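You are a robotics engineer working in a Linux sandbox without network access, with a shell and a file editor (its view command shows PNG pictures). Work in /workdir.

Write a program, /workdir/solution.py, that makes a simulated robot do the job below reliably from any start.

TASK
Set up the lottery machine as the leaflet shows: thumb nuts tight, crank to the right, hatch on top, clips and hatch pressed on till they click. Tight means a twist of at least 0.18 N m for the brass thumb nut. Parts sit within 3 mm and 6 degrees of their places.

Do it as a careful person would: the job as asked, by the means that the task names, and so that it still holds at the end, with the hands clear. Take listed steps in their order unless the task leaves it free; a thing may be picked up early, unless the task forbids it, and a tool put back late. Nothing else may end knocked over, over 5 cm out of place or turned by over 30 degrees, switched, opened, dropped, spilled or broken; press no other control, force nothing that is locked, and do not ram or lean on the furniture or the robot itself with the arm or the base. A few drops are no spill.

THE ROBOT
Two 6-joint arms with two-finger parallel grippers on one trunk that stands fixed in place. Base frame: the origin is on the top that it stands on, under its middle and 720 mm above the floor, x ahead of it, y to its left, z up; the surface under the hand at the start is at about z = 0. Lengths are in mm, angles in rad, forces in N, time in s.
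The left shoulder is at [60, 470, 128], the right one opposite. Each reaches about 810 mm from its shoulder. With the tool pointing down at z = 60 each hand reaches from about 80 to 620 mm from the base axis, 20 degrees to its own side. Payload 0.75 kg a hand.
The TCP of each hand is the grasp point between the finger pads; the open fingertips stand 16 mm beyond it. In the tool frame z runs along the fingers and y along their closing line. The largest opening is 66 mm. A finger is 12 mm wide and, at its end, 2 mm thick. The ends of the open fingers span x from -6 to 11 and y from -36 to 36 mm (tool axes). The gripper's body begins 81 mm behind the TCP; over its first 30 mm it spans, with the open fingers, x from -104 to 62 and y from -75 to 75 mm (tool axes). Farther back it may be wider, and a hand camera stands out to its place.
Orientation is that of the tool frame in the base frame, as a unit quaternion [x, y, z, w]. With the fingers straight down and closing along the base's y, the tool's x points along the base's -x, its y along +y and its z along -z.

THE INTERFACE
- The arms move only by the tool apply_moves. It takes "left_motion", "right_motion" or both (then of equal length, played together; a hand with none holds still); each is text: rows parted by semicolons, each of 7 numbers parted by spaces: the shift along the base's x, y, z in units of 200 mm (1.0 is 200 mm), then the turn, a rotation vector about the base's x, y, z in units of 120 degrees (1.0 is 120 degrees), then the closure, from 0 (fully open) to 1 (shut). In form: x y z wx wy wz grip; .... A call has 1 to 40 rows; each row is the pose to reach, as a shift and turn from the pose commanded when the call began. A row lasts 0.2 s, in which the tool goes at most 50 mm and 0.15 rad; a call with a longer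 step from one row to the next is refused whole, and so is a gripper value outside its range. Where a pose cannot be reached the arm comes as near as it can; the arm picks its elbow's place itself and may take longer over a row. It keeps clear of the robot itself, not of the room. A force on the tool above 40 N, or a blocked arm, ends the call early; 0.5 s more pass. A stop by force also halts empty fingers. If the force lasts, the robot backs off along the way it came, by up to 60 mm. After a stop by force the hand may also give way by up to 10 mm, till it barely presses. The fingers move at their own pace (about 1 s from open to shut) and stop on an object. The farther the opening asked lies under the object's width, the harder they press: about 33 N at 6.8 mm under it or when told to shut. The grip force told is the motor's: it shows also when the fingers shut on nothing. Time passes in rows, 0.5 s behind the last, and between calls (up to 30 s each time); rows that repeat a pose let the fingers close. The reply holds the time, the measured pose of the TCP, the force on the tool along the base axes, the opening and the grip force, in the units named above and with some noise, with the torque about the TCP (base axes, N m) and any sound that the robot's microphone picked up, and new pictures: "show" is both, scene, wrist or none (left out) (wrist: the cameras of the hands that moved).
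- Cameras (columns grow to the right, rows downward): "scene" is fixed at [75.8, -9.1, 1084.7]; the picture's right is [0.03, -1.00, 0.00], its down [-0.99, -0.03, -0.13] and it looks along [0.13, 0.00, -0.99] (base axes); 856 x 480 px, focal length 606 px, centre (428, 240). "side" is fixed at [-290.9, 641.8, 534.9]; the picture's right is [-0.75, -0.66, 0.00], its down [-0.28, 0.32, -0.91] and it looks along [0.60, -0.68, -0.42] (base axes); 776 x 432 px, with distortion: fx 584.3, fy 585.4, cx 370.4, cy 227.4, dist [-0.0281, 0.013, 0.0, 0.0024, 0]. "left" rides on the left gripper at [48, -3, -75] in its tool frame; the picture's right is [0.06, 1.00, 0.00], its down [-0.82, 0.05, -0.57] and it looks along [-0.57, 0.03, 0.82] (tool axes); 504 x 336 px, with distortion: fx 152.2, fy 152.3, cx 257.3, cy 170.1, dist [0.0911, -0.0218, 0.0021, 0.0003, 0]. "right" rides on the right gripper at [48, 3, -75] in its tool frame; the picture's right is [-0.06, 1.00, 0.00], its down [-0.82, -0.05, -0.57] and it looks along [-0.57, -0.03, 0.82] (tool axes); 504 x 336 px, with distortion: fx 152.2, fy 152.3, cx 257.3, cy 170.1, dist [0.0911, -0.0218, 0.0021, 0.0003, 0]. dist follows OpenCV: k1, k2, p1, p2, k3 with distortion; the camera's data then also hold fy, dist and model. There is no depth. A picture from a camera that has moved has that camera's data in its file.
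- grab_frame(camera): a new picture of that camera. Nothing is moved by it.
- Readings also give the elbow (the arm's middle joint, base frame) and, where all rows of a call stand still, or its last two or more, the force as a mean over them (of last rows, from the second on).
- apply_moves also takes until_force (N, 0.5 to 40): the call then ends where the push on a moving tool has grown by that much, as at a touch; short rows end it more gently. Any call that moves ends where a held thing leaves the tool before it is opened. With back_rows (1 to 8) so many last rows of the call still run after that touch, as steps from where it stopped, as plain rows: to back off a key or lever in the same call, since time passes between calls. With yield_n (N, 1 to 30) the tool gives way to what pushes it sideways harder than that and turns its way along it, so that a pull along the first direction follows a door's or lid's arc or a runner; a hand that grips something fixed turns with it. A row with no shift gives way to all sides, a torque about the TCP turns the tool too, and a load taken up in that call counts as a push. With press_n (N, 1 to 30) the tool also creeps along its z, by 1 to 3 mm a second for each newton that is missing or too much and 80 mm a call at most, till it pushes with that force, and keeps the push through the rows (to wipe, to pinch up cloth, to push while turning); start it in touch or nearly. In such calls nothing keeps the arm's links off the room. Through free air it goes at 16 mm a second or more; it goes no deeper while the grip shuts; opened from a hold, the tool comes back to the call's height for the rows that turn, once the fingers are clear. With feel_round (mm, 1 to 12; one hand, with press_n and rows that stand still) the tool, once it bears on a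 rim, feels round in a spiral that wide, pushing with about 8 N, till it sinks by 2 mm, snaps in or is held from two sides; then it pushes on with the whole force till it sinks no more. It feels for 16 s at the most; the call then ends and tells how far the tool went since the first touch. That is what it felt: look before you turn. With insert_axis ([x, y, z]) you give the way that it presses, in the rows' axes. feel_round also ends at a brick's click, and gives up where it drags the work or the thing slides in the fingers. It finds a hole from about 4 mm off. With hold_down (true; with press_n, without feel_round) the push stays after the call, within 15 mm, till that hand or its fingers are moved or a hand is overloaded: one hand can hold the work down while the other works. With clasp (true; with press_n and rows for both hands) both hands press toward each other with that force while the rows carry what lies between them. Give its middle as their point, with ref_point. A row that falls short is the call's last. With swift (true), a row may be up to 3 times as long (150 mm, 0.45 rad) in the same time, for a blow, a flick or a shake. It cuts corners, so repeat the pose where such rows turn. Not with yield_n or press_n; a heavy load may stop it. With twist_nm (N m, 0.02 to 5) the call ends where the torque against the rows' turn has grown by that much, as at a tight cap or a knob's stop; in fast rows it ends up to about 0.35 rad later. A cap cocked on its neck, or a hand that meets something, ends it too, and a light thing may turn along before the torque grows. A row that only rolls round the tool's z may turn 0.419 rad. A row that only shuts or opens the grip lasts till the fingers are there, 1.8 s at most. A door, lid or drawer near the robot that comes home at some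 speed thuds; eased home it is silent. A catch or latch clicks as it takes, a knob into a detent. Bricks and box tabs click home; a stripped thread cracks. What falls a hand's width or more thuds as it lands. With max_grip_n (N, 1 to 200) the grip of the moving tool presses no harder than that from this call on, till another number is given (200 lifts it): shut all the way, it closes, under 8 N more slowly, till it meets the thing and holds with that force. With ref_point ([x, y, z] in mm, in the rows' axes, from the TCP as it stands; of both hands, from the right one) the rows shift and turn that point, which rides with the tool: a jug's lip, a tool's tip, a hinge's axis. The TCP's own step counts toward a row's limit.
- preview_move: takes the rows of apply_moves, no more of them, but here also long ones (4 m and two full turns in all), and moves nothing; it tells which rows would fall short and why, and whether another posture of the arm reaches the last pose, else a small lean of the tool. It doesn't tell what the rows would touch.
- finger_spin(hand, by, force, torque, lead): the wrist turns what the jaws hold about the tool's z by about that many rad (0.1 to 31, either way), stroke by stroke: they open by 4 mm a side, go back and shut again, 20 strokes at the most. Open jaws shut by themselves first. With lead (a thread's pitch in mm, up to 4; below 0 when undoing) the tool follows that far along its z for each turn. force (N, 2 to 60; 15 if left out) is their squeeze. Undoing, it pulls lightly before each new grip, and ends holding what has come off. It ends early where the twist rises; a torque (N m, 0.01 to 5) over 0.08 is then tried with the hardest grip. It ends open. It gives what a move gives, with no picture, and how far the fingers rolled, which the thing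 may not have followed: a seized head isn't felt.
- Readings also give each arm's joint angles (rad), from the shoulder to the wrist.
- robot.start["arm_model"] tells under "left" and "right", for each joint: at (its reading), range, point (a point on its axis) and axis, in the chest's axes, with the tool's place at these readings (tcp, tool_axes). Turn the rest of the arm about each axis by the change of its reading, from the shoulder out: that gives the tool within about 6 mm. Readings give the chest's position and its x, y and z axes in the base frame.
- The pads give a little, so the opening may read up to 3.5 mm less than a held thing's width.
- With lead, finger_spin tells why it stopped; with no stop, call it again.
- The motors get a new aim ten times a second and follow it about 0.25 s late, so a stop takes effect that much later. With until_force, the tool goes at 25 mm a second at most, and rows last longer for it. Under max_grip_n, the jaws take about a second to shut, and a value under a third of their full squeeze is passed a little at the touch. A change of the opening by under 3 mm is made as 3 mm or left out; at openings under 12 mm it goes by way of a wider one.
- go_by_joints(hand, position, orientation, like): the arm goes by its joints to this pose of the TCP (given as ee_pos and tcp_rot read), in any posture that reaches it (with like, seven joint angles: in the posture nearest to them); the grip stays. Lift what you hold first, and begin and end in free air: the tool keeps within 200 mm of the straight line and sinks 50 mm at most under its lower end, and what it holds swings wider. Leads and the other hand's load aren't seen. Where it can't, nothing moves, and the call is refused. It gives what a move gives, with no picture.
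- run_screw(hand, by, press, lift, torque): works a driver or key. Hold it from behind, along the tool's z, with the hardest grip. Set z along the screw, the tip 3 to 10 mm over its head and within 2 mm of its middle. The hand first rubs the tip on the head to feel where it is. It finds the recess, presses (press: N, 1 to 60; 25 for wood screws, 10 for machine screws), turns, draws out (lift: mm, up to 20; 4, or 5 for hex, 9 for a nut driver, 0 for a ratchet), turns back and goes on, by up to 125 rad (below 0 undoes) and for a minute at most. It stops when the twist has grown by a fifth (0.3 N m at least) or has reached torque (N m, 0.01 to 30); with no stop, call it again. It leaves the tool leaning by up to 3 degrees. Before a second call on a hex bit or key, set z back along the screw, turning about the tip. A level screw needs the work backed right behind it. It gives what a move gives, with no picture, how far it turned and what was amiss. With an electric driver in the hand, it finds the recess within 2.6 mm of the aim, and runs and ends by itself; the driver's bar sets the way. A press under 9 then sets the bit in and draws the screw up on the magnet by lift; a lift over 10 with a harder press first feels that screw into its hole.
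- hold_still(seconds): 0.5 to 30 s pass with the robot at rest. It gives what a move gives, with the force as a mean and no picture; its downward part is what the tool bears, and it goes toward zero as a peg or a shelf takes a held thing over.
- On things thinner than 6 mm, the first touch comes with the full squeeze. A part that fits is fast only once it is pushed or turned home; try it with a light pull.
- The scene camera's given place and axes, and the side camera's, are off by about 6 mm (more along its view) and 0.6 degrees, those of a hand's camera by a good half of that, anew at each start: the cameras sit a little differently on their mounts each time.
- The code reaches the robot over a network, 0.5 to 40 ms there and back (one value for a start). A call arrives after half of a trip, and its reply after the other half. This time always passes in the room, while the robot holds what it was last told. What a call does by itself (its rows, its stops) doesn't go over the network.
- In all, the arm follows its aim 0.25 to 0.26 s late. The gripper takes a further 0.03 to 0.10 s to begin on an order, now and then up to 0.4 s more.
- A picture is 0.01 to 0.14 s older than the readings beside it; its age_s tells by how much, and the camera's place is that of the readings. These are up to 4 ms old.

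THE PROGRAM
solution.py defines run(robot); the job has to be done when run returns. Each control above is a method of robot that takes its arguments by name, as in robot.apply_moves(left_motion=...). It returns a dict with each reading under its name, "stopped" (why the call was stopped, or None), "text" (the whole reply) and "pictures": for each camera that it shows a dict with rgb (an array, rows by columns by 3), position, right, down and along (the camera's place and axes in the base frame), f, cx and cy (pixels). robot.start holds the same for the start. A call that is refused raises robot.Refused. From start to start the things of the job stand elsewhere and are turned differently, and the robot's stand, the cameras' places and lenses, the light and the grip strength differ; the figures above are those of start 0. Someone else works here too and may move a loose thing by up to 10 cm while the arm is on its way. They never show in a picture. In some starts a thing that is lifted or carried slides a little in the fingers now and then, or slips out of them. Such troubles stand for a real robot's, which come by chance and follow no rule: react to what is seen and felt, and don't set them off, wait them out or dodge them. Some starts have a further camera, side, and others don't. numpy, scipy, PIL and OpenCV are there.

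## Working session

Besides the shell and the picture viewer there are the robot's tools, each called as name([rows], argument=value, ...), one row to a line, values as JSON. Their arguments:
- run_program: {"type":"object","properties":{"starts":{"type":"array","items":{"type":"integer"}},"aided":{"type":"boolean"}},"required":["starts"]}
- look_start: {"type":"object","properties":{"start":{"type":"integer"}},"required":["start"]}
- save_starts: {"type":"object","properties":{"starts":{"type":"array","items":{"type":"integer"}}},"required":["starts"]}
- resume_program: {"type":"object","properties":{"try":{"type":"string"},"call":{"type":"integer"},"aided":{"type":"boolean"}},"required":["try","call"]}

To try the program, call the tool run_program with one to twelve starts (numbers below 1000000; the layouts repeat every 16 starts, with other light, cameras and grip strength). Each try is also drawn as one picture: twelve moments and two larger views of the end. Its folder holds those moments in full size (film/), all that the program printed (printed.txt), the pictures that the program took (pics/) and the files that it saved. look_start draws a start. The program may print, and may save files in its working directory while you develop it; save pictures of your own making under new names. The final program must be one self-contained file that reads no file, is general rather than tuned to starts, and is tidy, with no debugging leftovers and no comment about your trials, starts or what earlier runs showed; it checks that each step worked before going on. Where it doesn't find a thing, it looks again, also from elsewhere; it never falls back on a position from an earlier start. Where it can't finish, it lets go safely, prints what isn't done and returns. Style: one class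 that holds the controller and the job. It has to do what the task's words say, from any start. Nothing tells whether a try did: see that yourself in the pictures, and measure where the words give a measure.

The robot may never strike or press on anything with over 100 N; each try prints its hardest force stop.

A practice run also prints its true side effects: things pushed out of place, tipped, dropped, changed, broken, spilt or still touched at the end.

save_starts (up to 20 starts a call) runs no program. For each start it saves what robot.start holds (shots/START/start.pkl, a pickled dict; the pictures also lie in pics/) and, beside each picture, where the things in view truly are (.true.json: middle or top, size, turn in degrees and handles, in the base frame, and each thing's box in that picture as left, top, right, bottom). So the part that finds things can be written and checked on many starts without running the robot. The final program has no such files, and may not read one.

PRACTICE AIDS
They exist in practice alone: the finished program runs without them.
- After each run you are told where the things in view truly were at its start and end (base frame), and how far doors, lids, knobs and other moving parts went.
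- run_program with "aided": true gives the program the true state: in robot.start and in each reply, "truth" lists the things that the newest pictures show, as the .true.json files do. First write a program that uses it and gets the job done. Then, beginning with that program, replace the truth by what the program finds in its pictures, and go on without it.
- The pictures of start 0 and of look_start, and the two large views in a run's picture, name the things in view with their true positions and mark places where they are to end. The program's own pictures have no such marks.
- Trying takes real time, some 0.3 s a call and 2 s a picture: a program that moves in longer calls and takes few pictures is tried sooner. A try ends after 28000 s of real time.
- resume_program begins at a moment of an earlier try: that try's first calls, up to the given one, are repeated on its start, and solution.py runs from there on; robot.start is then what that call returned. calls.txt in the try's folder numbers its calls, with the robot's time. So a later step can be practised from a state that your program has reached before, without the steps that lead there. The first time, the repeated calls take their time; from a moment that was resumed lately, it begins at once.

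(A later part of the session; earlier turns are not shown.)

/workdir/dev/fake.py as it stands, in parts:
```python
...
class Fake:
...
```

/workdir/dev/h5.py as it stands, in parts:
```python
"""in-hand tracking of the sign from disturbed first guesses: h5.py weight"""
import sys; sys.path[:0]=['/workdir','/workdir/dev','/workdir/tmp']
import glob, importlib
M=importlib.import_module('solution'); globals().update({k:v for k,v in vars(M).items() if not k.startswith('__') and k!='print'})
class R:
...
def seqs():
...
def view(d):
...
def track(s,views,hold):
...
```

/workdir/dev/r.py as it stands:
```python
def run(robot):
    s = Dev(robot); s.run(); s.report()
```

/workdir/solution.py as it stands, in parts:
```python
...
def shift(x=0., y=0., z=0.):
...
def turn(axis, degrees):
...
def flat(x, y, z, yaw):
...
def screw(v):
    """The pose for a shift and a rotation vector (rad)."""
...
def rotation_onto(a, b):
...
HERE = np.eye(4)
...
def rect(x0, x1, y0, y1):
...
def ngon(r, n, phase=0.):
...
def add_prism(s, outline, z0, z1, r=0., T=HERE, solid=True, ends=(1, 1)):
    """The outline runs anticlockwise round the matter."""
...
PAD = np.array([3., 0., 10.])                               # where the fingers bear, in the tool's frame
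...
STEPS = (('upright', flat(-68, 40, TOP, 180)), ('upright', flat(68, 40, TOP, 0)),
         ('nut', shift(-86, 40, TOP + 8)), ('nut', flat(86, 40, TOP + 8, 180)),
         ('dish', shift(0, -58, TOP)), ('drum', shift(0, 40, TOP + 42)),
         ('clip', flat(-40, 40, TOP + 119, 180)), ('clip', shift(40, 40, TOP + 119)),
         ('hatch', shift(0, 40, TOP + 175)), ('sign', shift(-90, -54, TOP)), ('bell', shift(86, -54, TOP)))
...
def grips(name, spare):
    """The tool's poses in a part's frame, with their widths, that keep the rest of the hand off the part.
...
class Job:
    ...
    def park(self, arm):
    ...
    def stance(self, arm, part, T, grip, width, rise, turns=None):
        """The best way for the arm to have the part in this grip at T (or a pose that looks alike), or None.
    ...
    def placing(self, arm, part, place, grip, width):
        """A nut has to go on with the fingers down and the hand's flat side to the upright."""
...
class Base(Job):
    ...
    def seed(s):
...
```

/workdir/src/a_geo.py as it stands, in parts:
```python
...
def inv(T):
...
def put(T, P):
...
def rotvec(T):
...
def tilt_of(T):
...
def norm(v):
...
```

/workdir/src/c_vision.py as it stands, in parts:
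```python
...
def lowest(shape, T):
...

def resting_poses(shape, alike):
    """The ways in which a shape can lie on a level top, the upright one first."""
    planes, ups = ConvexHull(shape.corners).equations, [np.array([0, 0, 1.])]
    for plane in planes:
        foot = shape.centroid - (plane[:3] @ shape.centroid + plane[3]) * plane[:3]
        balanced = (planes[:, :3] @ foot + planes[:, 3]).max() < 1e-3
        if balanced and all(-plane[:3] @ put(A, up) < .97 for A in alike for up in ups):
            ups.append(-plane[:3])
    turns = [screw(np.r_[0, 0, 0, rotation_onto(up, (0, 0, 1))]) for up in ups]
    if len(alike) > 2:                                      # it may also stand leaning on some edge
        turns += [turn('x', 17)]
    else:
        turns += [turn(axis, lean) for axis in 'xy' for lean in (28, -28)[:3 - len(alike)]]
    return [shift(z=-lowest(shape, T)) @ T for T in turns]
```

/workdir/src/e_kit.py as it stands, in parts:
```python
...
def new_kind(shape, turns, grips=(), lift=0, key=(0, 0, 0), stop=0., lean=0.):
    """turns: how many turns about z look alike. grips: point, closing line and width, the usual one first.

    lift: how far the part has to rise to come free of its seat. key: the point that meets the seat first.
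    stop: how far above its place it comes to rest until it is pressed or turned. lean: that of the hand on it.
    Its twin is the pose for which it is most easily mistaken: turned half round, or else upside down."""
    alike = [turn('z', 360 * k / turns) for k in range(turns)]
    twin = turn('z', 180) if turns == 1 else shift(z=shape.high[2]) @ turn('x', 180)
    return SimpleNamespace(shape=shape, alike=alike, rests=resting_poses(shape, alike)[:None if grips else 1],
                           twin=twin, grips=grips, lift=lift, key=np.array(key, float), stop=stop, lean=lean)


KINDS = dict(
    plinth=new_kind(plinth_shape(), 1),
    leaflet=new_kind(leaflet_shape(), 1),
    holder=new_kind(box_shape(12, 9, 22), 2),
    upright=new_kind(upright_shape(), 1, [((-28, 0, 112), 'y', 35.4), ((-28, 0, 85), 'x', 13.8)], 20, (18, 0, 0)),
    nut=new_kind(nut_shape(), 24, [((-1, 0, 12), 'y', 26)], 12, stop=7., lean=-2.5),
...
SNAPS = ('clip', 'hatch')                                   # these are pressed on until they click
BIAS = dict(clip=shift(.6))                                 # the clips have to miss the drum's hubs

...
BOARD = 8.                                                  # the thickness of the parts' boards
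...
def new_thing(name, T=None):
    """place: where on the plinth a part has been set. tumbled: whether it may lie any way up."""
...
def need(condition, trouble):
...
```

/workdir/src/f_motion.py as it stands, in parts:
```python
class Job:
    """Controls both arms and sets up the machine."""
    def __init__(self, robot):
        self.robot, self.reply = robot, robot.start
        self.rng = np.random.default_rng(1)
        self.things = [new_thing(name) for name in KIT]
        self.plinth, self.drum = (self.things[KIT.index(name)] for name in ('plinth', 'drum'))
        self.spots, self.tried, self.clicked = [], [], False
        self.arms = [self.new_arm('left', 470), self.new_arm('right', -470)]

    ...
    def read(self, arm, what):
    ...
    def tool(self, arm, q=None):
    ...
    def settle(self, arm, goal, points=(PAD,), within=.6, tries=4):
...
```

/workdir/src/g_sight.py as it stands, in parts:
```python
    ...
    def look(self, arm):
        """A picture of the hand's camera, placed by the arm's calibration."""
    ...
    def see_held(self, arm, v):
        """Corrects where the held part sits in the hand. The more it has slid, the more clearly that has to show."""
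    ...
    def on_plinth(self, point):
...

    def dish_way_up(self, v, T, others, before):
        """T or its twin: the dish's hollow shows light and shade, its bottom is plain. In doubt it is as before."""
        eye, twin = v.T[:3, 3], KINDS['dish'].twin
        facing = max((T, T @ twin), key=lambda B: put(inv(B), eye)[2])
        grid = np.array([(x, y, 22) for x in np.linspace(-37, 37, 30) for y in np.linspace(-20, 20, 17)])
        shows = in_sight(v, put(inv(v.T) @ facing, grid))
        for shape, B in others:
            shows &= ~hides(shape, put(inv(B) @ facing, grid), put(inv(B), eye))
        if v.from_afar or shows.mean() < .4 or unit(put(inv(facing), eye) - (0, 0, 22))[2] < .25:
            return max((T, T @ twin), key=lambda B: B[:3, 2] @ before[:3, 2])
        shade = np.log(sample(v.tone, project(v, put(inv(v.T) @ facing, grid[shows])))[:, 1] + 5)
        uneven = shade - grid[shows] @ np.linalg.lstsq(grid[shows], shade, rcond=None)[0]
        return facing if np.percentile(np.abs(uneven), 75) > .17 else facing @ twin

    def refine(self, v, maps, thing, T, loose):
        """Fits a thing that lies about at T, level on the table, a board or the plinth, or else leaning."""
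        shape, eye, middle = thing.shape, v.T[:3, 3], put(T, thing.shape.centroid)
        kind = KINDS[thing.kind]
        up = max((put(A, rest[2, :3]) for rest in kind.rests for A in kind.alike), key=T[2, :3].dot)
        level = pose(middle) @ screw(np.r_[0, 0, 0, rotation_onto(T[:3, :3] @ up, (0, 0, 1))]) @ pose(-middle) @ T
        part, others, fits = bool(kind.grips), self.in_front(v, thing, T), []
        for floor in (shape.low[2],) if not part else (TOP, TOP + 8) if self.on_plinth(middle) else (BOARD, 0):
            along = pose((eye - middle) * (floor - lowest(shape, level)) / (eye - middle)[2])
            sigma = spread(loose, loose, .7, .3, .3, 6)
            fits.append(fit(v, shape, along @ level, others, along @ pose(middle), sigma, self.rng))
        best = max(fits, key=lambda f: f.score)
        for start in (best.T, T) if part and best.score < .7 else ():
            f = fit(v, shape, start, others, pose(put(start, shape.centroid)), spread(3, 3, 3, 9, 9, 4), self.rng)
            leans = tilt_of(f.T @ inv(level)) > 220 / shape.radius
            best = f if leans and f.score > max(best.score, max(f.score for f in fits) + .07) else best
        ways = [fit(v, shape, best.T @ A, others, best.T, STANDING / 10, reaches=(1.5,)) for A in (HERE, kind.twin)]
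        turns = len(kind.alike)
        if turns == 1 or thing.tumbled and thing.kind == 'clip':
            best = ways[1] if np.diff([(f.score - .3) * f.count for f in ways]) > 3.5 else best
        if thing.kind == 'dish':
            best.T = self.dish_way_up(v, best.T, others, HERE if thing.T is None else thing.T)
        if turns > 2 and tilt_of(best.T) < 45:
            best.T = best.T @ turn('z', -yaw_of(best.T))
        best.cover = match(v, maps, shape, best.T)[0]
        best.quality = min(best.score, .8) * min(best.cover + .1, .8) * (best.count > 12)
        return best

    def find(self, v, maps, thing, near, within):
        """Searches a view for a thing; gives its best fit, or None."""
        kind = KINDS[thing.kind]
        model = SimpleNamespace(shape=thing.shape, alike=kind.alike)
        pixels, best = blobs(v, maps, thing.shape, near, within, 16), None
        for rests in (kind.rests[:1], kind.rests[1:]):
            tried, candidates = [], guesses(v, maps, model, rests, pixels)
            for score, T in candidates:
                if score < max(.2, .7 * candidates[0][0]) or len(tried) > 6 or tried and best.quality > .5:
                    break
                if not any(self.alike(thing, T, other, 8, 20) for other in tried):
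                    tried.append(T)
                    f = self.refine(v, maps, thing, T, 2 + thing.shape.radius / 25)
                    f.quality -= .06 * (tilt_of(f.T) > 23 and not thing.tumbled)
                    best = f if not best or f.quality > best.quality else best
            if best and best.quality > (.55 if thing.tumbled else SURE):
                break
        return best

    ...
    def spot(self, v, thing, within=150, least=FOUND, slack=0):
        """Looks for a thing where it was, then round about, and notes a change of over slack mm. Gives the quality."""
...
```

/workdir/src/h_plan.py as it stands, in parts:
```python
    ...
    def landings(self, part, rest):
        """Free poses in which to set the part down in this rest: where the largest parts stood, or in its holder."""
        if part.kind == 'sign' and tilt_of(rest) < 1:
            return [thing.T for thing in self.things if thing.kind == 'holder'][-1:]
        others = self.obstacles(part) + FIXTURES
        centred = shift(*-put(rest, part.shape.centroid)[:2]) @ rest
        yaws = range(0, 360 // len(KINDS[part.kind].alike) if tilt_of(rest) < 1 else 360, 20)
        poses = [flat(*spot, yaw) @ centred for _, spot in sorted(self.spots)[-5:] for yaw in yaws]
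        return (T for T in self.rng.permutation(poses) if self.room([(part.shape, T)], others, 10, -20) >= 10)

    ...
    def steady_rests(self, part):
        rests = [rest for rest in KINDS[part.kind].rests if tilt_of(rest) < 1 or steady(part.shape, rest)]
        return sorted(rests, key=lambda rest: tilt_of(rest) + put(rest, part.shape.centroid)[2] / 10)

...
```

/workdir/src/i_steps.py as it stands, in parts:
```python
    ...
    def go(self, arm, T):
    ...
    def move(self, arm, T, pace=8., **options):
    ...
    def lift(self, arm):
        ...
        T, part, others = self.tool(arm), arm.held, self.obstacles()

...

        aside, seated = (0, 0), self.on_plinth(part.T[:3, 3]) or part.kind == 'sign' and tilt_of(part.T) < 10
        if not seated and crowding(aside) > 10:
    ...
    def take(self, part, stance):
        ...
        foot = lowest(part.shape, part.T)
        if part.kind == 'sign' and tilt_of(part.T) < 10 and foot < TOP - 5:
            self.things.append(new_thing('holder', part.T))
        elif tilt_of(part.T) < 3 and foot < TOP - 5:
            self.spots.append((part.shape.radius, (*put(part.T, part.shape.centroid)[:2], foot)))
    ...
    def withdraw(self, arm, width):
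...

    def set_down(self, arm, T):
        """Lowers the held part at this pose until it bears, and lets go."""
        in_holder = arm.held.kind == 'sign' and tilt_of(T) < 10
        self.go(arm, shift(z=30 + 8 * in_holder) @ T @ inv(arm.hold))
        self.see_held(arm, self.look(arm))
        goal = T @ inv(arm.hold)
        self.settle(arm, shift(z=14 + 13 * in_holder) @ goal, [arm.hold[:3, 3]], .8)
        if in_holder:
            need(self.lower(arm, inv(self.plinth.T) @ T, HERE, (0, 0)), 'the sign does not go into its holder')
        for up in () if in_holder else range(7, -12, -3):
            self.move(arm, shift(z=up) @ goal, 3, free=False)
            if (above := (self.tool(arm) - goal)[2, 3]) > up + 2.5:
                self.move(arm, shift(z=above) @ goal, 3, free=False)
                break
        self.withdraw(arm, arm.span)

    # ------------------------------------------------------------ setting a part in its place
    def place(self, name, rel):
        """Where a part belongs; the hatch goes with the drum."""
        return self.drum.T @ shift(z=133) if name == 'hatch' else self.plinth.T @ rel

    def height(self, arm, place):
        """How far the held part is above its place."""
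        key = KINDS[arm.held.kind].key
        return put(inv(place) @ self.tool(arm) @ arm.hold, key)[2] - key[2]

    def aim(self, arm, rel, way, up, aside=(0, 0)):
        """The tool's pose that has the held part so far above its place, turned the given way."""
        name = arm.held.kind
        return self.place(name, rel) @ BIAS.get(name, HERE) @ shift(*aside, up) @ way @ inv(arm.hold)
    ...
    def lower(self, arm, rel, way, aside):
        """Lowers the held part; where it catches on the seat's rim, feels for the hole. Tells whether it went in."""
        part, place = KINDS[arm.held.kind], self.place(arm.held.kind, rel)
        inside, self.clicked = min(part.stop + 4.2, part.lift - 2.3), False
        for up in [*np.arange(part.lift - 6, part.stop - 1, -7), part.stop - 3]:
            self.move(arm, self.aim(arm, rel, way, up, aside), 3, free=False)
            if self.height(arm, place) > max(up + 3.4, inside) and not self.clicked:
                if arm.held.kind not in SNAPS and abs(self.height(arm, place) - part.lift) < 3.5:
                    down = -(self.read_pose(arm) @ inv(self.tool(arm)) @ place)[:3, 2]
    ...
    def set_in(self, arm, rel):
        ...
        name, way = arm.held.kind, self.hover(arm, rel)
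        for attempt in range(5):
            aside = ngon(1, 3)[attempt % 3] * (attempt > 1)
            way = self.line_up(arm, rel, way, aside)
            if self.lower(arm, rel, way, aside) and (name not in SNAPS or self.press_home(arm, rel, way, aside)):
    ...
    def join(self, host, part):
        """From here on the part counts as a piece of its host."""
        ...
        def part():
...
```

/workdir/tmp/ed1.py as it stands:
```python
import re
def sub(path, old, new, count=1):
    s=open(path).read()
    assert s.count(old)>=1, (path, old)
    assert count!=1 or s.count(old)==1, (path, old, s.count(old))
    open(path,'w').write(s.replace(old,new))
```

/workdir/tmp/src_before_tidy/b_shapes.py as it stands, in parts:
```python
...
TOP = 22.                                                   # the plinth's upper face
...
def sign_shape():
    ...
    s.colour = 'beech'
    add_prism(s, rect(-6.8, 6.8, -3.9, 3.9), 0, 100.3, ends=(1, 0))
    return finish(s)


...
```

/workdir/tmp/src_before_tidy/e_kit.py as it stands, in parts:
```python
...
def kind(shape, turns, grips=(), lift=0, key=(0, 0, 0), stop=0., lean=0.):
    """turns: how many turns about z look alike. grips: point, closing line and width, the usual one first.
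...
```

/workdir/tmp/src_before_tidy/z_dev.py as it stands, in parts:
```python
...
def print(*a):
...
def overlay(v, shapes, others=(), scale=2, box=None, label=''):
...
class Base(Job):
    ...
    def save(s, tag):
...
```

```bash
cd /workdir/tmp; cat > e.py <<'EOF'
from ed1 import sub
S='../src/'
sub(S+'g_sight.py','''        for floor in (shape.low[2],) if not part else (TOP, TOP + 8) if self.on_plinth(middle) else (BOARD, 0):
''','''        floors = (shape.low[2],) if not part else (TOP, TOP + 8) if self.on_plinth(middle) else (BOARD, 0)
        for floor in floors[:1] if self.in_socket(thing, level) else floors:
''')
sub(S+'g_sight.py','''    def dish_way_up(''','''    def in_socket(self, part, T):
        """The sign stands only in a socket: that of the plinth, or its holder on a board."""
        return part.kind == 'sign' and tilt_of(T) < 10

    def dish_way_up(''')
EOF
python3 e.py; cd ..; ./mk dev/x4.py dev/r.py; cat > dev/h6.py <<'EOF'
"""the sign's estimate at the pick, then in the hand: h6.py weight"""
import sys; sys.path[:0]=['/workdir','/workdir/dev','/workdir/tmp']
from h5 import *
w=int(sys.argv[1]); sh=KINDS['sign'].shape
sh.edges=np.vstack([sh.edges]+[sh.edges[np.abs(sh.edges[:,4])>.9]]*w)
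s=Job(R()); ims=[]; ims2=[]; E=[]
for name,(pick,seq) in seqs().items():
    ref=seq[-1]['held'][1]; old=[T for k,T in seq[0]['things'] if k=='sign'][0]; h0=seq[0]['held'][1]
    tools=[old@A@inv(h0) for A in KINDS['sign'].alike]; tool=min(tools,key=lambda T:norm(rotvec(inv(T)@pick['tool'])))
    out=[]
    for rep in range(2):
        s.things=[new_thing(k,T) for k,T in pick['things']]; s.plinth=s.things[0]; sign=[t for t in s.things if t.kind=='sign'][0]
        for a in s.arms: a.held=None
        sign.T=sign.T.copy(); 
        v=view(pick); q=s.spot(v,sign)
        h=min((inv(tool)@sign.T@A for A in KINDS['sign'].alike),key=lambda T:norm(rotvec(inv(T)@ref)))
        if not rep: ims.append(overlay(v,[(sh,sign.T)],v.robot,1.7,(225,20,295,215),name[-6:]))
        D=inv(ref)@h; views=[view(d) for d in seq]
        h2,f=track(s,views,h); D2=inv(ref)@h2
        if not rep: ims2.append(overlay(views[-1],[(sh,views[-1].tool@h2)],views[-1].robot,1.7,(225,20,295,215),name[-6:]))
        out.append('q %.2f pad %s foot %.1f -> %s %.2f'%(q,(put(D,(0,0,125))-(0,0,125))[[0,2]].round(1),D[0,3],D2[[0,2],3].round(1),f.score)); E.append((D[0,3],D2[0,3],q))
    print(name,' | '.join(out))
E=np.array(E); print('median abs',np.median(np.abs(E),0),'over 1.8',(np.abs(E[:,:2])>1.8).mean(0))
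for ims,fn in ((ims,'m.png'),(ims2,'m2.png')):
    W=14; w,h=ims[0].size; M=Image.new('RGB',(w*W,h*((len(ims)+W-1)//W)))
    for k,im in enumerate(ims): M.paste(im,(k%W*w,k//W*h))
    M.save(fn)
EOF
cd tmp; python3 ../dev/h6.py 0 | tail -1; python3 ../dev/h6.py 3 | sed -E 's/ +/ /g'
```

```text
median abs [2.72 0.5  0.37] over 1.8 [0.57 0.26]
031_start65 q 0.37 pad [-0.2 -0.2] foot -0.4 -> [ 0.1 -0.4] 0.53 | q 0.37 pad [-0.1 -0.2] foot -0.4 -> [ 0.1 -0.3] 0.53
031_start66 q 0.42 pad [-0.3 -0. ] foot -1.1 -> [0.1 0.1] 0.58 | q 0.42 pad [-0.3 -0. ] foot -1.0 -> [0.1 0. ] 0.58
031_start67 q 0.47 pad [-0.6 0.5] foot -0.8 -> [-0. 0.5] 0.65 | q 0.48 pad [-0.6 0.6] foot -0.8 -> [-0.1 0.7] 0.64
031_start69 q 0.50 pad [-2.5 6. ] foot -2.3 -> [-2.6 8.3] 0.65 | q 0.50 pad [-2.5 6. ] foot -2.3 -> [-2.6 8.2] 0.65
031_start71 q 0.37 pad [2.8 2.8] foot 0.1 -> [ 0.8 -3.6] 0.58 | q 0.37 pad [2.8 2.8] foot 0.0 -> [ 0.8 -3.6] 0.57
031_start72 q 0.33 pad [-0.5 -0.6] foot 4.6 -> [-0.6 0.1] 0.61 | q 0.33 pad [-0.5 -0.7] foot 4.6 -> [-0.6 0.1] 0.61
031_start78 q 0.35 pad [ 2.3 -0.6] foot 6.6 -> [ 8.4 -0.8] 0.49 | q 0.34 pad [ 2.3 -0.6] foot 6.5 -> [ 8.4 -0.7] 0.50
036_start80 q 0.26 pad [-3. 4.8] foot -3.0 -> [-0.5 1.1] 0.58 | q 0.26 pad [-3. 4.8] foot -3.0 -> [-1.4 3.7] 0.51
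036_start83 q 0.26 pad [-1.1 2.2] foot -1.2 -> [-0.3 0.3] 0.49 | q 0.26 pad [-1.1 2.2] foot -1.2 -> [-0.3 0.3] 0.49
036_start84 q 0.46 pad [-0.7 0.9] foot -0.8 -> [0. 0.1] 0.58 | q 0.46 pad [-0.7 0.9] foot -0.8 -> [0. 0.1] 0.58
036_start87 q 0.45 pad [ 2. -3.3] foot 10.1 -> [-0.1 0.2] 0.64 | q 0.45 pad [ 2. -3.3] foot 10.0 -> [-0.2 0.5] 0.66
036_start89 q 0.45 pad [-0.1 -0.6] foot -0.1 -> [-0.1 0.3] 0.61 | q 0.45 pad [-0.1 -0.6] foot -0.1 -> [-0. 0.3] 0.62
036_start90 q 0.30 pad [-0.4 0.6] foot -2.5 -> [-0.7 0.1] 0.56 | q 0.30 pad [-0.4 0.5] foot -2.4 -> [-0.6 -0. ] 0.58
036_start91 q 0.35 pad [ 5.3 -4.4] foot 18.5 -> [-6.6 -0.6] 0.54 | q 0.32 pad [-3.3 5.1] foot -3.4 -> [-1.8 5.2] 0.55
036_start92 q 0.37 pad [-0.1 0.9] foot -0.9 -> [0. 0.1] 0.65 | q 0.37 pad [-0.2 1. ] foot -1.0 -> [0. 0.] 0.65
036_start93 q 0.33 pad [-0.4 0.8] foot -0.9 -> [0.7 0. ] 0.59 | q 0.33 pad [-0.4 0.8] foot -0.9 -> [0.7 0. ] 0.59
036_start94 q 0.40 pad [-0.1 -0.7] foot -1.2 -> [-0.4 0.7] 0.58 | q 0.40 pad [-0.1 -0.7] foot -1.1 -> [-0.3 0.7] 0.58
040_start100 q 0.51 pad [-1.1 1.6] foot -1.7 -> [-0.5 2. ] 0.58 | q 0.51 pad [-1.1 1.6] foot -1.7 -> [-0.5 2. ] 0.58
040_start101 q 0.41 pad [ 0.6 -0.4] foot -0.4 -> [-0.5 0.4] 0.63 | q 0.41 pad [ 0.6 -0.4] foot -0.4 -> [-0.5 0.4] 0.63
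040_start103 q 0.52 pad [-4.4 1.6] foot -6.0 -> [-5.4 1.6] 0.64 | q 0.52 pad [-4.4 1.6] foot -6.0 -> [-5.4 1.6] 0.64
040_start105 q 0.27 pad [ 0.8 -0.5] foot -0.6 -> [0.1 0.2] 0.54 | q 0.27 pad [ 0.8 -0.5] foot -0.6 -> [0.1 0.2] 0.54
040_start106 q 0.35 pad [-0.1 0.4] foot -0.8 -> [ 0.1 -0.1] 0.70 | q 0.34 pad [-0.1 0.4] foot -0.8 -> [ 0.1 -0.1] 0.69
040_start110 q 0.38 pad [1.5 0.3] foot 9.1 -> [ 1.2 -0.5] 0.43 | q 0.39 pad [1.5 0.3] foot 9.1 -> [ 3.6 -7.7] 0.46
040_start98 q 0.33 pad [1.1 2.7] foot 4.2 -> [ 0.2 -0. ] 0.57 | q 0.33 pad [1.1 2.8] foot 4.2 -> [ 0.2 -0. ] 0.57
040_start99 q 0.30 pad [-1.1 1.6] foot 1.8 -> [-4. -0.3] 0.48 | q 0.30 pad [-1.2 1.7] foot 1.7 -> [-4.2 0.2] 0.45
043_start107 q 0.31 pad [-2.8 3.9] foot -3.4 -> [-4.3 2.3] 0.56 | q 0.30 pad [-2.8 4. ] foot -3.4 -> [0.1 1.3] 0.63
043_start108 q 0.46 pad [20.7 -8.4] foot 89.7 -> [117.6 52.8] 0.39 | q 0.45 pad [20.7 -8.3] foot 89.8 -> [140.8 122. ] 0.40
median abs [1.69 0.49 0.37] over 1.8 [0.46 0.24]
```

View /workdir/tmp/m.png

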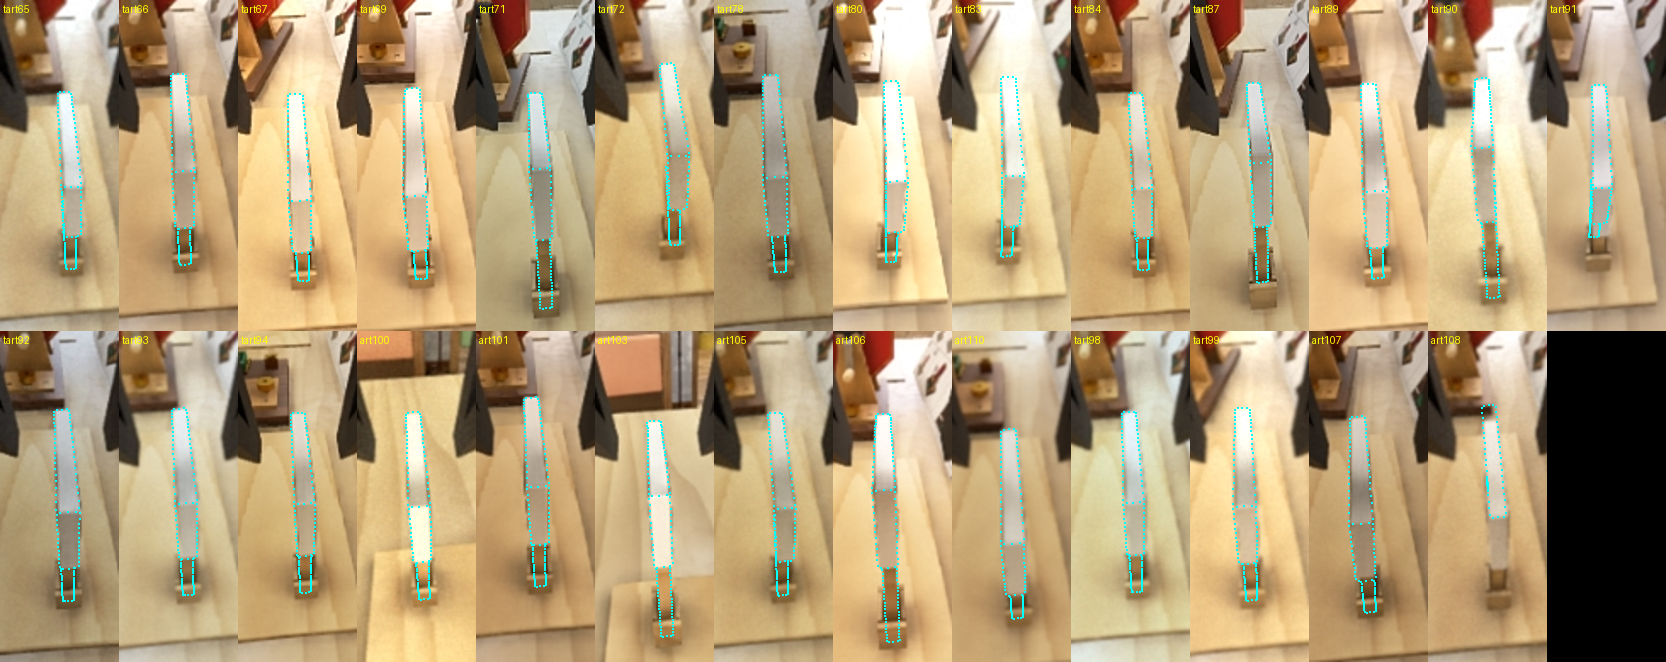

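```bash
cd /workdir/tmp; cat > e.py <<'EOF'
from ed1 import sub
S='../src/'
# rests and leans
sub(S+'c_vision.py','''    turns = [screw(np.r_[0, 0, 0, rotation_onto(up, (0, 0, 1))]) for up in ups]
    if len(alike) > 2:                                      # it may also stand leaning on some edge
        turns += [turn('x', 17)]
    else:
        turns += [turn(axis, lean) for axis in 'xy' for lean in (28, -28)[:3 - len(alike)]]
    return [shift(z=-lowest(shape, T)) @ T for T in turns]
''','''    turns = [screw(np.r_[0, 0, 0, rotation_onto(up, (0, 0, 1))]) for up in ups]
    if len(alike) > 2:                                      # a round thing may also stand leaning on some edge
        turns += [turn('x', 17)]
    elif tumbled:
        turns += [turn(axis, lean) for axis in 'xy' for lean in (28, -28)[:3 - len(alike)]]
    return [shift(z=-lowest(shape, T)) @ T for T in turns]
''')
sub(S+'c_vision.py','def resting_poses(shape, alike):','def resting_poses(shape, alike, tumbled):')
sub(S+'e_kit.py','''    return SimpleNamespace(shape=shape, alike=alike, rests=resting_poses(shape, alike)[:None if grips else 1],
                           twin=twin, grips=grips, lift=lift, key=np.array(key, float), stop=stop, lean=lean)
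''','''    rests = {tumbled: resting_poses(shape, alike, tumbled)[:None if grips else 1] for tumbled in (False, True)}
    return SimpleNamespace(shape=shape, alike=alike, rests=rests, twin=twin, grips=grips, lift=lift,
                           key=np.array(key, float), stop=stop, lean=lean)
''')
sub(S+'g_sight.py','for rest in kind.rests for A in kind.alike','for rest in kind.rests[thing.tumbled] for A in kind.alike')
sub(S+'g_sight.py','for rests in (kind.rests[:1], kind.rests[1:]):','for rests in (kind.rests[thing.tumbled][:1], kind.rests[thing.tumbled][1:]):')
sub(S+'h_plan.py','KINDS[part.kind].rests if tilt_of','KINDS[part.kind].rests[False] if tilt_of')
sub(S+'g_sight.py','''        for floor in floors[:1] if self.in_socket(thing, level) else floors:
''','''        upright = self.in_socket(thing, level) and not thing.tumbled
        for floor in floors[:1] if upright else floors:
''')
sub(S+'g_sight.py','if part and best.score < .7 else ():','if part and not upright and best.score < .7 else ():')
sub(S+'b_shapes.py','''    add_prism(s, rect(-6.8, 6.8, -3.9, 3.9), 0, 100.3, ends=(1, 0))
''','''    add_prism(s, rect(-6.8, 6.8, -3.9, 3.9), 0, 100.3, ends=(1, 0))
    s.edges += 3 * [e for e in s.edges if abs(e[4]) > .9]   # seen edge-on, only its short edges tell its place
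''')
# retries
sub(S+'e_kit.py','''BIAS = dict(''','''ASIDES = [(0, 0), (0, 0), *ngon(1, 3)]                      # where one try after another aims, from a part's place
SIGN_ASIDES = [(x, 0) for x in (0, 3, -3, 0, 6, -6, 9, -9)]  # the hand's camera sees the sign edge-on
BIAS = dict(''')
sub(S+'i_steps.py','''        for attempt in range(5):
            aside = ngon(1, 3)[attempt % 3] * (attempt > 1)
''','''        for aside in SIGN_ASIDES if name == 'sign' else ASIDES:
''')
sub(S+'i_steps.py','''        """Lowers the held part; where it catches on the seat's rim, feels for the hole. Tells whether it went in."""
''','''        """Lowers the held part; where it catches on the seat's rim, feels for the hole. Tells whether it went in.

        Feeling round would only turn the sign in the fingers, and is too rough for what snaps on."""
''')
sub(S+'i_steps.py',"if arm.held.kind not in SNAPS and abs(","if arm.held.kind not in (*SNAPS, 'sign') and abs(")
s=open(S+'i_steps.py').read()
a=s.index('    def set_down('); b=s.index('    # ------------------------------------------------------------ setting a part in its place')
s=s[:a]+'''    def set_down(self, arm, T):
        """Lowers the held part at this pose until it bears, and lets go."""
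        if self.in_socket(arm.held, T) and self.holder is not None:
            return self.put_in_holder(arm, inv(self.plinth.T) @ T)
        self.go(arm, shift(z=30) @ T @ inv(arm.hold))
        self.see_held(arm, self.look(arm))
        goal = T @ inv(arm.hold)
        self.settle(arm, shift(z=14) @ goal, [arm.hold[:3, 3]], .8)
        for up in range(7, -12, -3):
            self.move(arm, shift(z=up) @ goal, 3, free=False)
            if (above := (self.tool(arm) - goal)[2, 3]) > up + 2.5:
                self.move(arm, shift(z=above) @ goal, 3, free=False)
                break
        arm.held.tumbled = arm.held.kind == 'sign'
        self.withdraw(arm, arm.span)

    def put_in_holder(self, arm, rel):
        """Puts the sign back where it stood. Should that fail, it is set down elsewhere the next time."""
        self.holder = None
        self.go(arm, self.aim(arm, rel, HERE, 38))
        self.see_held(arm, self.look(arm))
        for aside in SIGN_ASIDES:
            self.settle(arm, self.aim(arm, rel, HERE, 27, aside), [arm.hold[:3, 3]], .8)
            if self.lower(arm, rel, HERE, aside):
                return self.withdraw(arm, arm.span)
            self.move(arm, self.aim(arm, rel, HERE, 29, aside), 4, free=False)
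        need(False, 'the sign does not go into its holder')

'''+s[b:]
open(S+'i_steps.py','w').write(s)
sub(S+'i_steps.py','''        if part.kind == 'sign' and tilt_of(part.T) < 10 and foot < TOP - 5:
            self.things.append(new_thing('holder', part.T))
''','''        if self.in_socket(part, part.T) and foot < TOP - 5:
            self.holder = part.T
            self.things.append(new_thing('holder', part.T))
''')
sub(S+'i_steps.py',"or part.kind == 'sign' and tilt_of(part.T) < 10","or self.in_socket(part, part.T)")
sub(S+'h_plan.py','''        if part.kind == 'sign' and tilt_of(rest) < 1:
            return [thing.T for thing in self.things if thing.kind == 'holder'][-1:]
''','''        if self.in_socket(part, rest) and self.holder is not None:
            return [self.holder]
''')
sub(S+'f_motion.py','self.spots, self.tried, self.clicked = [], [], False','self.spots, self.holder, self.tried, self.clicked = [], None, [], False')
EOF
python3 e.py; cd ..; grep -n "\.rests" src/*.py dev/p4.py dev/f4.py; ./mkfinal; python3 dev/lint.py; awk 'length > 120' solution.py; ./mk dev/x4.py dev/r.py; cd tmp; python3 ../dev/h6.py 0 | sed -E 's/ +/ /g; s/\|.*//'; cat ../dev/p4.py
```

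```text
src/g_sight.py:202:        up = max((put(A, rest[2, :3]) for rest in kind.rests[thing.tumbled] for A in kind.alike), key=T[2, :3].dot)
src/g_sight.py:233:        for rests in (kind.rests[thing.tumbled][:1], kind.rests[thing.tumbled][1:]):
src/h_plan.py:150:        rests = [rest for rest in KINDS[part.kind].rests[False] if tilt_of(rest) < 1 or steady(part.shape, rest)]
dev/p4.py:15:        for rest in KINDS[kind].rests[:-1 if len(KINDS[kind].alike)>2 else None]:
dev/p4.py:27:                    T=min(KINDS[kind].rests,key=lambda R:-max(put(A,R[2,:3])@part.T[2,:3] for A in KINDS[kind].alike))
1999 solution.py
05c985bec7084c96dcbd2f0a395ccec7  solution.py
unused globals ['run']
unused methods []
unknown self attrs set()
031_start65 q 0.37 pad [-0.2 -0.2] foot -0.4 -> [ 0.1 -0.4] 0.53 
031_start66 q 0.42 pad [-0.3 -0. ] foot -1.1 -> [0.2 0. ] 0.59 
031_start67 q 0.48 pad [-0.6 0.6] foot -0.8 -> [-0.1 0.7] 0.64 
031_start69 q 0.50 pad [-2.6 6. ] foot -2.3 -> [-2.6 8.2] 0.65 
031_start71 q 0.37 pad [2.8 2.8] foot 0.1 -> [ 0.8 -3.6] 0.60 
031_start72 q 0.26 pad [-0. -0.8] foot -0.2 -> [-0.6 0.1] 0.62 
031_start78 q 0.34 pad [ 2.3 -0.6] foot 6.5 -> [ 8.4 -0.7] 0.49 
036_start80 q 0.26 pad [-3. 4.8] foot -3.0 -> [-1.4 3.7] 0.51 
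036_start83 q 0.25 pad [-1.2 2.3] foot -1.3 -> [-0.3 0.2] 0.50 
036_start84 q 0.46 pad [-0.7 0.9] foot -0.8 -> [0. 0.2] 0.58 
036_start87 q 0.40 pad [ 0.8 -0.9] foot -0.8 -> [-0. 0.1] 0.61 
036_start89 q 0.46 pad [-0.1 -0.4] foot -0.2 -> [-0.1 0.3] 0.59 
036_start90 q 0.30 pad [-0.4 0.5] foot -2.4 -> [-0.7 -0. ] 0.58 
036_start91 q 0.30 pad [-3.3 5.1] foot -3.3 -> [-1.7 5. ] 0.55 
036_start92 q 0.37 pad [-0.1 0.9] foot -0.9 -> [0. 0.] 0.65 
036_start93 q 0.33 pad [-0.4 0.8] foot -0.9 -> [0.7 0. ] 0.59 
036_start94 q 0.40 pad [-0.1 -0.7] foot -1.1 -> [-0.4 0.7] 0.58 
040_start100 q 0.51 pad [-1.1 1.6] foot -1.7 -> [-0.5 2. ] 0.58 
040_start101 q 0.41 pad [ 0.6 -0.4] foot -0.3 -> [-0.5 0.5] 0.63 
040_start103 q 0.52 pad [-4.4 1.6] foot -6.0 -> [-5.4 1.6] 0.64 
040_start105 q 0.26 pad [ 0.8 -0.5] foot -0.5 -> [0.1 0.2] 0.54 
040_start106 q 0.34 pad [-0.1 0.4] foot -0.9 -> [ 0.1 -0.1] 0.69 
040_start110 q 0.38 pad [1.5 0.3] foot 9.1 -> [-0.9 -6. ] 0.45 
040_start98 q 0.33 pad [1.2 2.8] foot 4.2 -> [ 0.2 -0. ] 0.57 
040_start99 q 0.30 pad [-1.1 1.6] foot 1.8 -> [-4. -0.2] 0.48 
043_start107 q 0.31 pad [-2.7 3.9] foot -3.3 -> [0.1 1.3] 0.63 
043_start108 q 0.36 pad [-0.2 0.5] foot 0.5 -> [1.1 1.1] 0.56 
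median abs [1.06 0.47 0.37] over 1.8 [0.37 0.17]
"""can the planner get each kind out of each rest?  p4.py layout kinds..."""
import sys; sys.path[:0]=['/workdir','/workdir/dev']
from fake import Fake
from solution import *
from builtins import print
r=Fake(int(sys.argv[1])); s=Base(r); s.seed(); dice=np.random.default_rng(0)
for arm in s.arms: s.park(arm)
seen=set()
for kind,rel in STEPS:
    place=s.place(kind,rel)
    part=sorted([t for t in s.things if t.kind==kind and t.place is None],key=lambda t:norm((t.T-place)[:3,3]))[0]
    if kind!='sign': s.spots.append((part.shape.radius,(*put(part.T,part.shape.centroid)[:2],lowest(part.shape,part.T))))
    if kind in sys.argv[2:] and kind not in seen:
        seen.add(kind)
        for rest in KINDS[kind].rests[:-1 if len(KINDS[kind].alike)>2 else None]:
            out=[]
            for rep in range(3):
                while True:
                    T=flat(dice.uniform(200,440),dice.uniform(-330,330),8,dice.uniform(0,360))@shift(*-put(rest,part.shape.centroid)[:2])@rest
                    if s.room([(part.shape,T)],s.obstacles(part),25,-20)>=25: break
                part.T=T; t0=time.time(); way=''
                for k in range(5):
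                    try: _,p,final=s.plan([part],place)
                    except RuntimeError as e: way+=' FAIL'; break
                    if final: way+=' ok'; break
                    part.T=p.tool@inv(p.grip)
                    T=min(KINDS[kind].rests,key=lambda R:-max(put(A,R[2,:3])@part.T[2,:3] for A in KINDS[kind].alike))
                    way+=' %.0f'%tilt_of(part.T)
                    if hasattr(s,'level'): part.T=s.level(part,part.T); part.T=shift(z=8-lowest(part.shape,part.T))@part.T
                out.append(way+' %.0fs'%(time.time()-t0))
            print(kind,'up',rest[2,:3].round(1),'tilt %.0f'%tilt_of(rest),'steady' if steady(part.shape,rest) else 'wobbly','|'.join(out),flush=True)
    part.T,part.place=place,rel
    if kind=='upright': s.join(s.plinth,part)
```

```bash
cd /workdir; head -30 dev/f1.py; sed -i 's/KINDS\[kind\].rests/KINDS[kind].rests[False]/g; s/^    if kind!=.sign.: s.spots/    if kind=="sign": s.holder=part.T; s.things.append(new_thing("holder",part.T))\n    if kind!="sign": s.spots/' dev/p4.py; cd tmp; timeout 500 python3 ../dev/p4.py 12 sign
```

```text
import sys; sys.argv=sys.argv[:1]
src=open('/workdir/dev/reg.py').read().split('if True:')[0]; exec(src)
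poses=pickle.load(open('/workdir/tmp/camposes.pkl','rb'))
data,objs=setup(RUNS[2:],poses)
for v in data: prep(v)
out={}
for run,h in sorted({(v.run,v.hand) for v in data}):
    vs=[v for v in data if v.run==run and v.hand==h]; print(run,h,len(vs))
    base=np.r_[[d(3)]*6,8,5,2,1e-9,1e-9,1e-9,4,4,4,[d(.4)]*3]
    x=regress(vs,np.r_[base,[1e-9]*12]); out[run,h]=vs[0].M@screw(x[12:18])
pickle.dump(out,open('/workdir/tmp/mounts.pkl','wb'))
sign up [0. 0. 1.] tilt 0 wobbly  ok 0s| ok 0s| ok 0s
sign up [0. 1. 0.] tilt 90 steady  90 90 90 90 90 6s| 90 90 90 90 90 6s| 90 90 90 90 90 6s
sign up [-1.   0.   0.2] tilt 77 steady  ok 0s| ok 0s| ok 0s
sign up [ 0.  0. -1.] tilt 180 wobbly  77 ok 1s| 77 ok 1s| 77 ok 1s
```

```bash
cd /workdir; cat > dev/p7.py <<'EOF'
import sys; sys.path[:0]=['/workdir','/workdir/dev']
from fake import Fake
from solution import *
from builtins import print
r=Fake(int(sys.argv[1])); s=Base(r); s.seed(); dice=np.random.default_rng(0)
for arm in s.arms: s.park(arm)
for kind,rel in STEPS:
    place=s.place(kind,rel)
    part=sorted([t for t in s.things if t.kind==kind and t.place is None],key=lambda t:norm((t.T-place)[:3,3]))[0]
    if kind=='sign': break
    s.spots.append((part.shape.radius,(*put(part.T,part.shape.centroid)[:2],lowest(part.shape,part.T))))
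    part.T,part.place=place,rel
    if kind=='upright': s.join(s.plinth,part)
s.holder=part.T; s.things.append(new_thing('holder',part.T))
def d(g,w): return '%d/%s z%s cam%s'%(w,put(g,PAD).round().astype(int),g[:3,2].round(1),g[:3,0].round(1))
G=grips('sign',True); print(len(G))
for g,w in G:
    if w>10:
        a=[(arm.name[0],round(t.cost)) for arm in s.arms if (t:=s.stance(arm,part,s.holder,g,w,30))]
        b=[(arm.name[0],round(t.cost)) for arm in s.arms if (t:=s.placing(arm,part,place,g,w))]
        rest=KINDS['sign'].rests[False][1]; n=0
        for yaw in range(0,360,30):
            T=flat(330,-280,8,yaw)@shift(*-put(rest,part.shape.centroid)[:2])@rest
            n+=bool(s.stance(s.arms[1],part,T,g,w,30))
        if (a or b) and g[2,2]<0 and g[1,2]<0: print(d(g,w),'holder',a,'place',b,'flat',n)
EOF
cd tmp; python3 ../dev/p7.py 12
```

```text
110
13/[ 0 -2 70] z[-0.  -0.7 -0.7] cam[-0.  -0.7  0.7] holder [('r', 0)] place [] flat 0
```

```bash
cd /workdir; sed -i 's/if (a or b) and g\[2,2\]<0 and g\[1,2\]<0: print/if g[2,2]<0 and g[1,2]<0: print/' dev/p7.py; cd tmp; python3 ../dev/p7.py 12
```

```text
110
13/[ 0  2 70] z[-0.  -0.7 -0.7] cam[-0.  -0.7  0.7] holder [] place [] flat 0
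13/[ 0  5 73] z[-0.  -0.7 -0.7] cam[-0.  -0.7  0.7] holder [] place [] flat 9
13/[ 0  2 70] z[-0.  -0.9 -0.5] cam[-0.  -0.5  0.9] holder [] place [] flat 0
13/[ 0  6 72] z[-0.  -0.9 -0.5] cam[-0.  -0.5  0.9] holder [] place [] flat 9
13/[ 0  2 70] z[-0.  -1.  -0.3] cam[-0.  -0.3  1. ] holder [] place [] flat 0
13/[ 0  6 71] z[-0.  -1.  -0.3] cam[-0.  -0.3  1. ] holder [] place [] flat 11
13/[ 0  2 70] z[-0. -1. -0.] cam[-0. -0.  1.] holder [] place [] flat 0
13/[ 0  6 70] z[-0. -1. -0.] cam[-0. -0.  1.] holder [] place [] flat 11
13/[ 0 -2 70] z[-0.  -0.7 -0.7] cam[-0.  -0.7  0.7] holder [('r', 0)] place [] flat 0
13/[ 0  0 73] z[-0.  -0.7 -0.7] cam[-0.  -0.7  0.7] holder [] place [] flat 0
13/[ 0 -2 70] z[-0.  -0.9 -0.5] cam[-0.  -0.5  0.9] holder [] place [] flat 0
13/[ 0  1 72] z[-0.  -0.9 -0.5] cam[-0.  -0.5  0.9] holder [] place [] flat 0
13/[ 0 -2 70] z[-0.  -1.  -0.3] cam[-0.  -0.3  1. ] holder [] place [] flat 0
13/[ 0  1 71] z[-0.  -1.  -0.3] cam[-0.  -0.3  1. ] holder [] place [] flat 0
13/[ 0 -2 70] z[-0. -1. -0.] cam[-0. -0.  1.] holder [] place [] flat 0
13/[ 0  2 70] z[-0. -1. -0.] cam[-0. -0.  1.] holder [] place [] flat 0
```

```bash
cd /workdir; ls; ls src dev tmp | head -150; wc -l src/*.py; cat mk mkfinal
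```

```text
dev
mk
mkfinal
pics
runs
shots
solution.py
src
start0
tmp
dev:
a_geo.py
b1.py
bundle.py
c_vision.py
col1.py
col2.py
col3.py
col4.py
crop.py
d1.py
d2.py
d3.py
d4.py
d5.py
d6.py
d7.py
data.py
dump.py
e1.py
e2.py
e3.py
e4.py
e5.py
e6.py
ends.py
f1.py
f2.py
f3.py
f4.py
fake.py
g1.py
g2.py
g3.py
h1.py
h2.py
h3.py
h4.py
h5.py
h6.py
inj.py
k1.py
k2.py
k3.py
lg
lint.py
mont.py
old
p1.py
p2.py
p3.py
p4.py
p5.py
p6.py
p7.py
q1.py
r.py
r2.py
r3.py
reg.py
s1.py
shapes1.py
show.py
sm
t3.py
t4.py
tools.py
vw.py
w1.py
w2.py
x1.py
x2.py
x3.py
x4.py
xlib.py

src:
a_geo.py
b_shapes.py
c_vision.py
d_arm.py
e_kit.py
f_motion.py
g_sight.py
h_plan.py
i_steps.py
z_dev.py

tmp:
a.txt
a17.png
a19.png
a21.png
a26.png
b.txt
c16.png
c18.png
c20.png
c22.png
camposes.pkl
colours.pkl
d16.png
d17.png
d18.png
d19.png
d20.png
d21.png
d22.png
d23.png
d24.png
d25.png
d26.png
d27.png
d28.png
d29.png
d30.png
d31.png
d_a.txt
d_b.txt
e.py
e16.png
e18.png
e20.png
e22.png
ed1.py
final_v1.py
l33.png
l35.png
l38.png
l39.png
l42.png
l46.png
m.png
m0.png
m1.png
m2.png
m3.png
m4.png
mounts.pkl
mounts2.pkl
o0.txt
o3.txt
old036.py
p16.png
p17.png
p18.png
p19.png
p1a.txt
p1b.txt
p20.png
   245 src/a_geo.py
   165 src/b_shapes.py
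   280 src/c_vision.py
    55 src/d_arm.py
    92 src/e_kit.py
   234 src/f_motion.py
   307 src/g_sight.py
   171 src/h_plan.py
   446 src/i_steps.py
    71 src/z_dev.py
  2066 total
#!/bin/bash
# dev build: ./mk dev/x1.py
cd /workdir; cat src/[a-y]_*.py src/z_dev.py "$@" > solution.py; python3 -c "import solution" 
#!/bin/bash
cd /workdir; (cat src/[a-y]_*.py; printf '\n\ndef run(robot):\n    Job(robot).run()\n') > solution.py; python3 -c "import solution"; wc -l solution.py; md5sum solution.py
```

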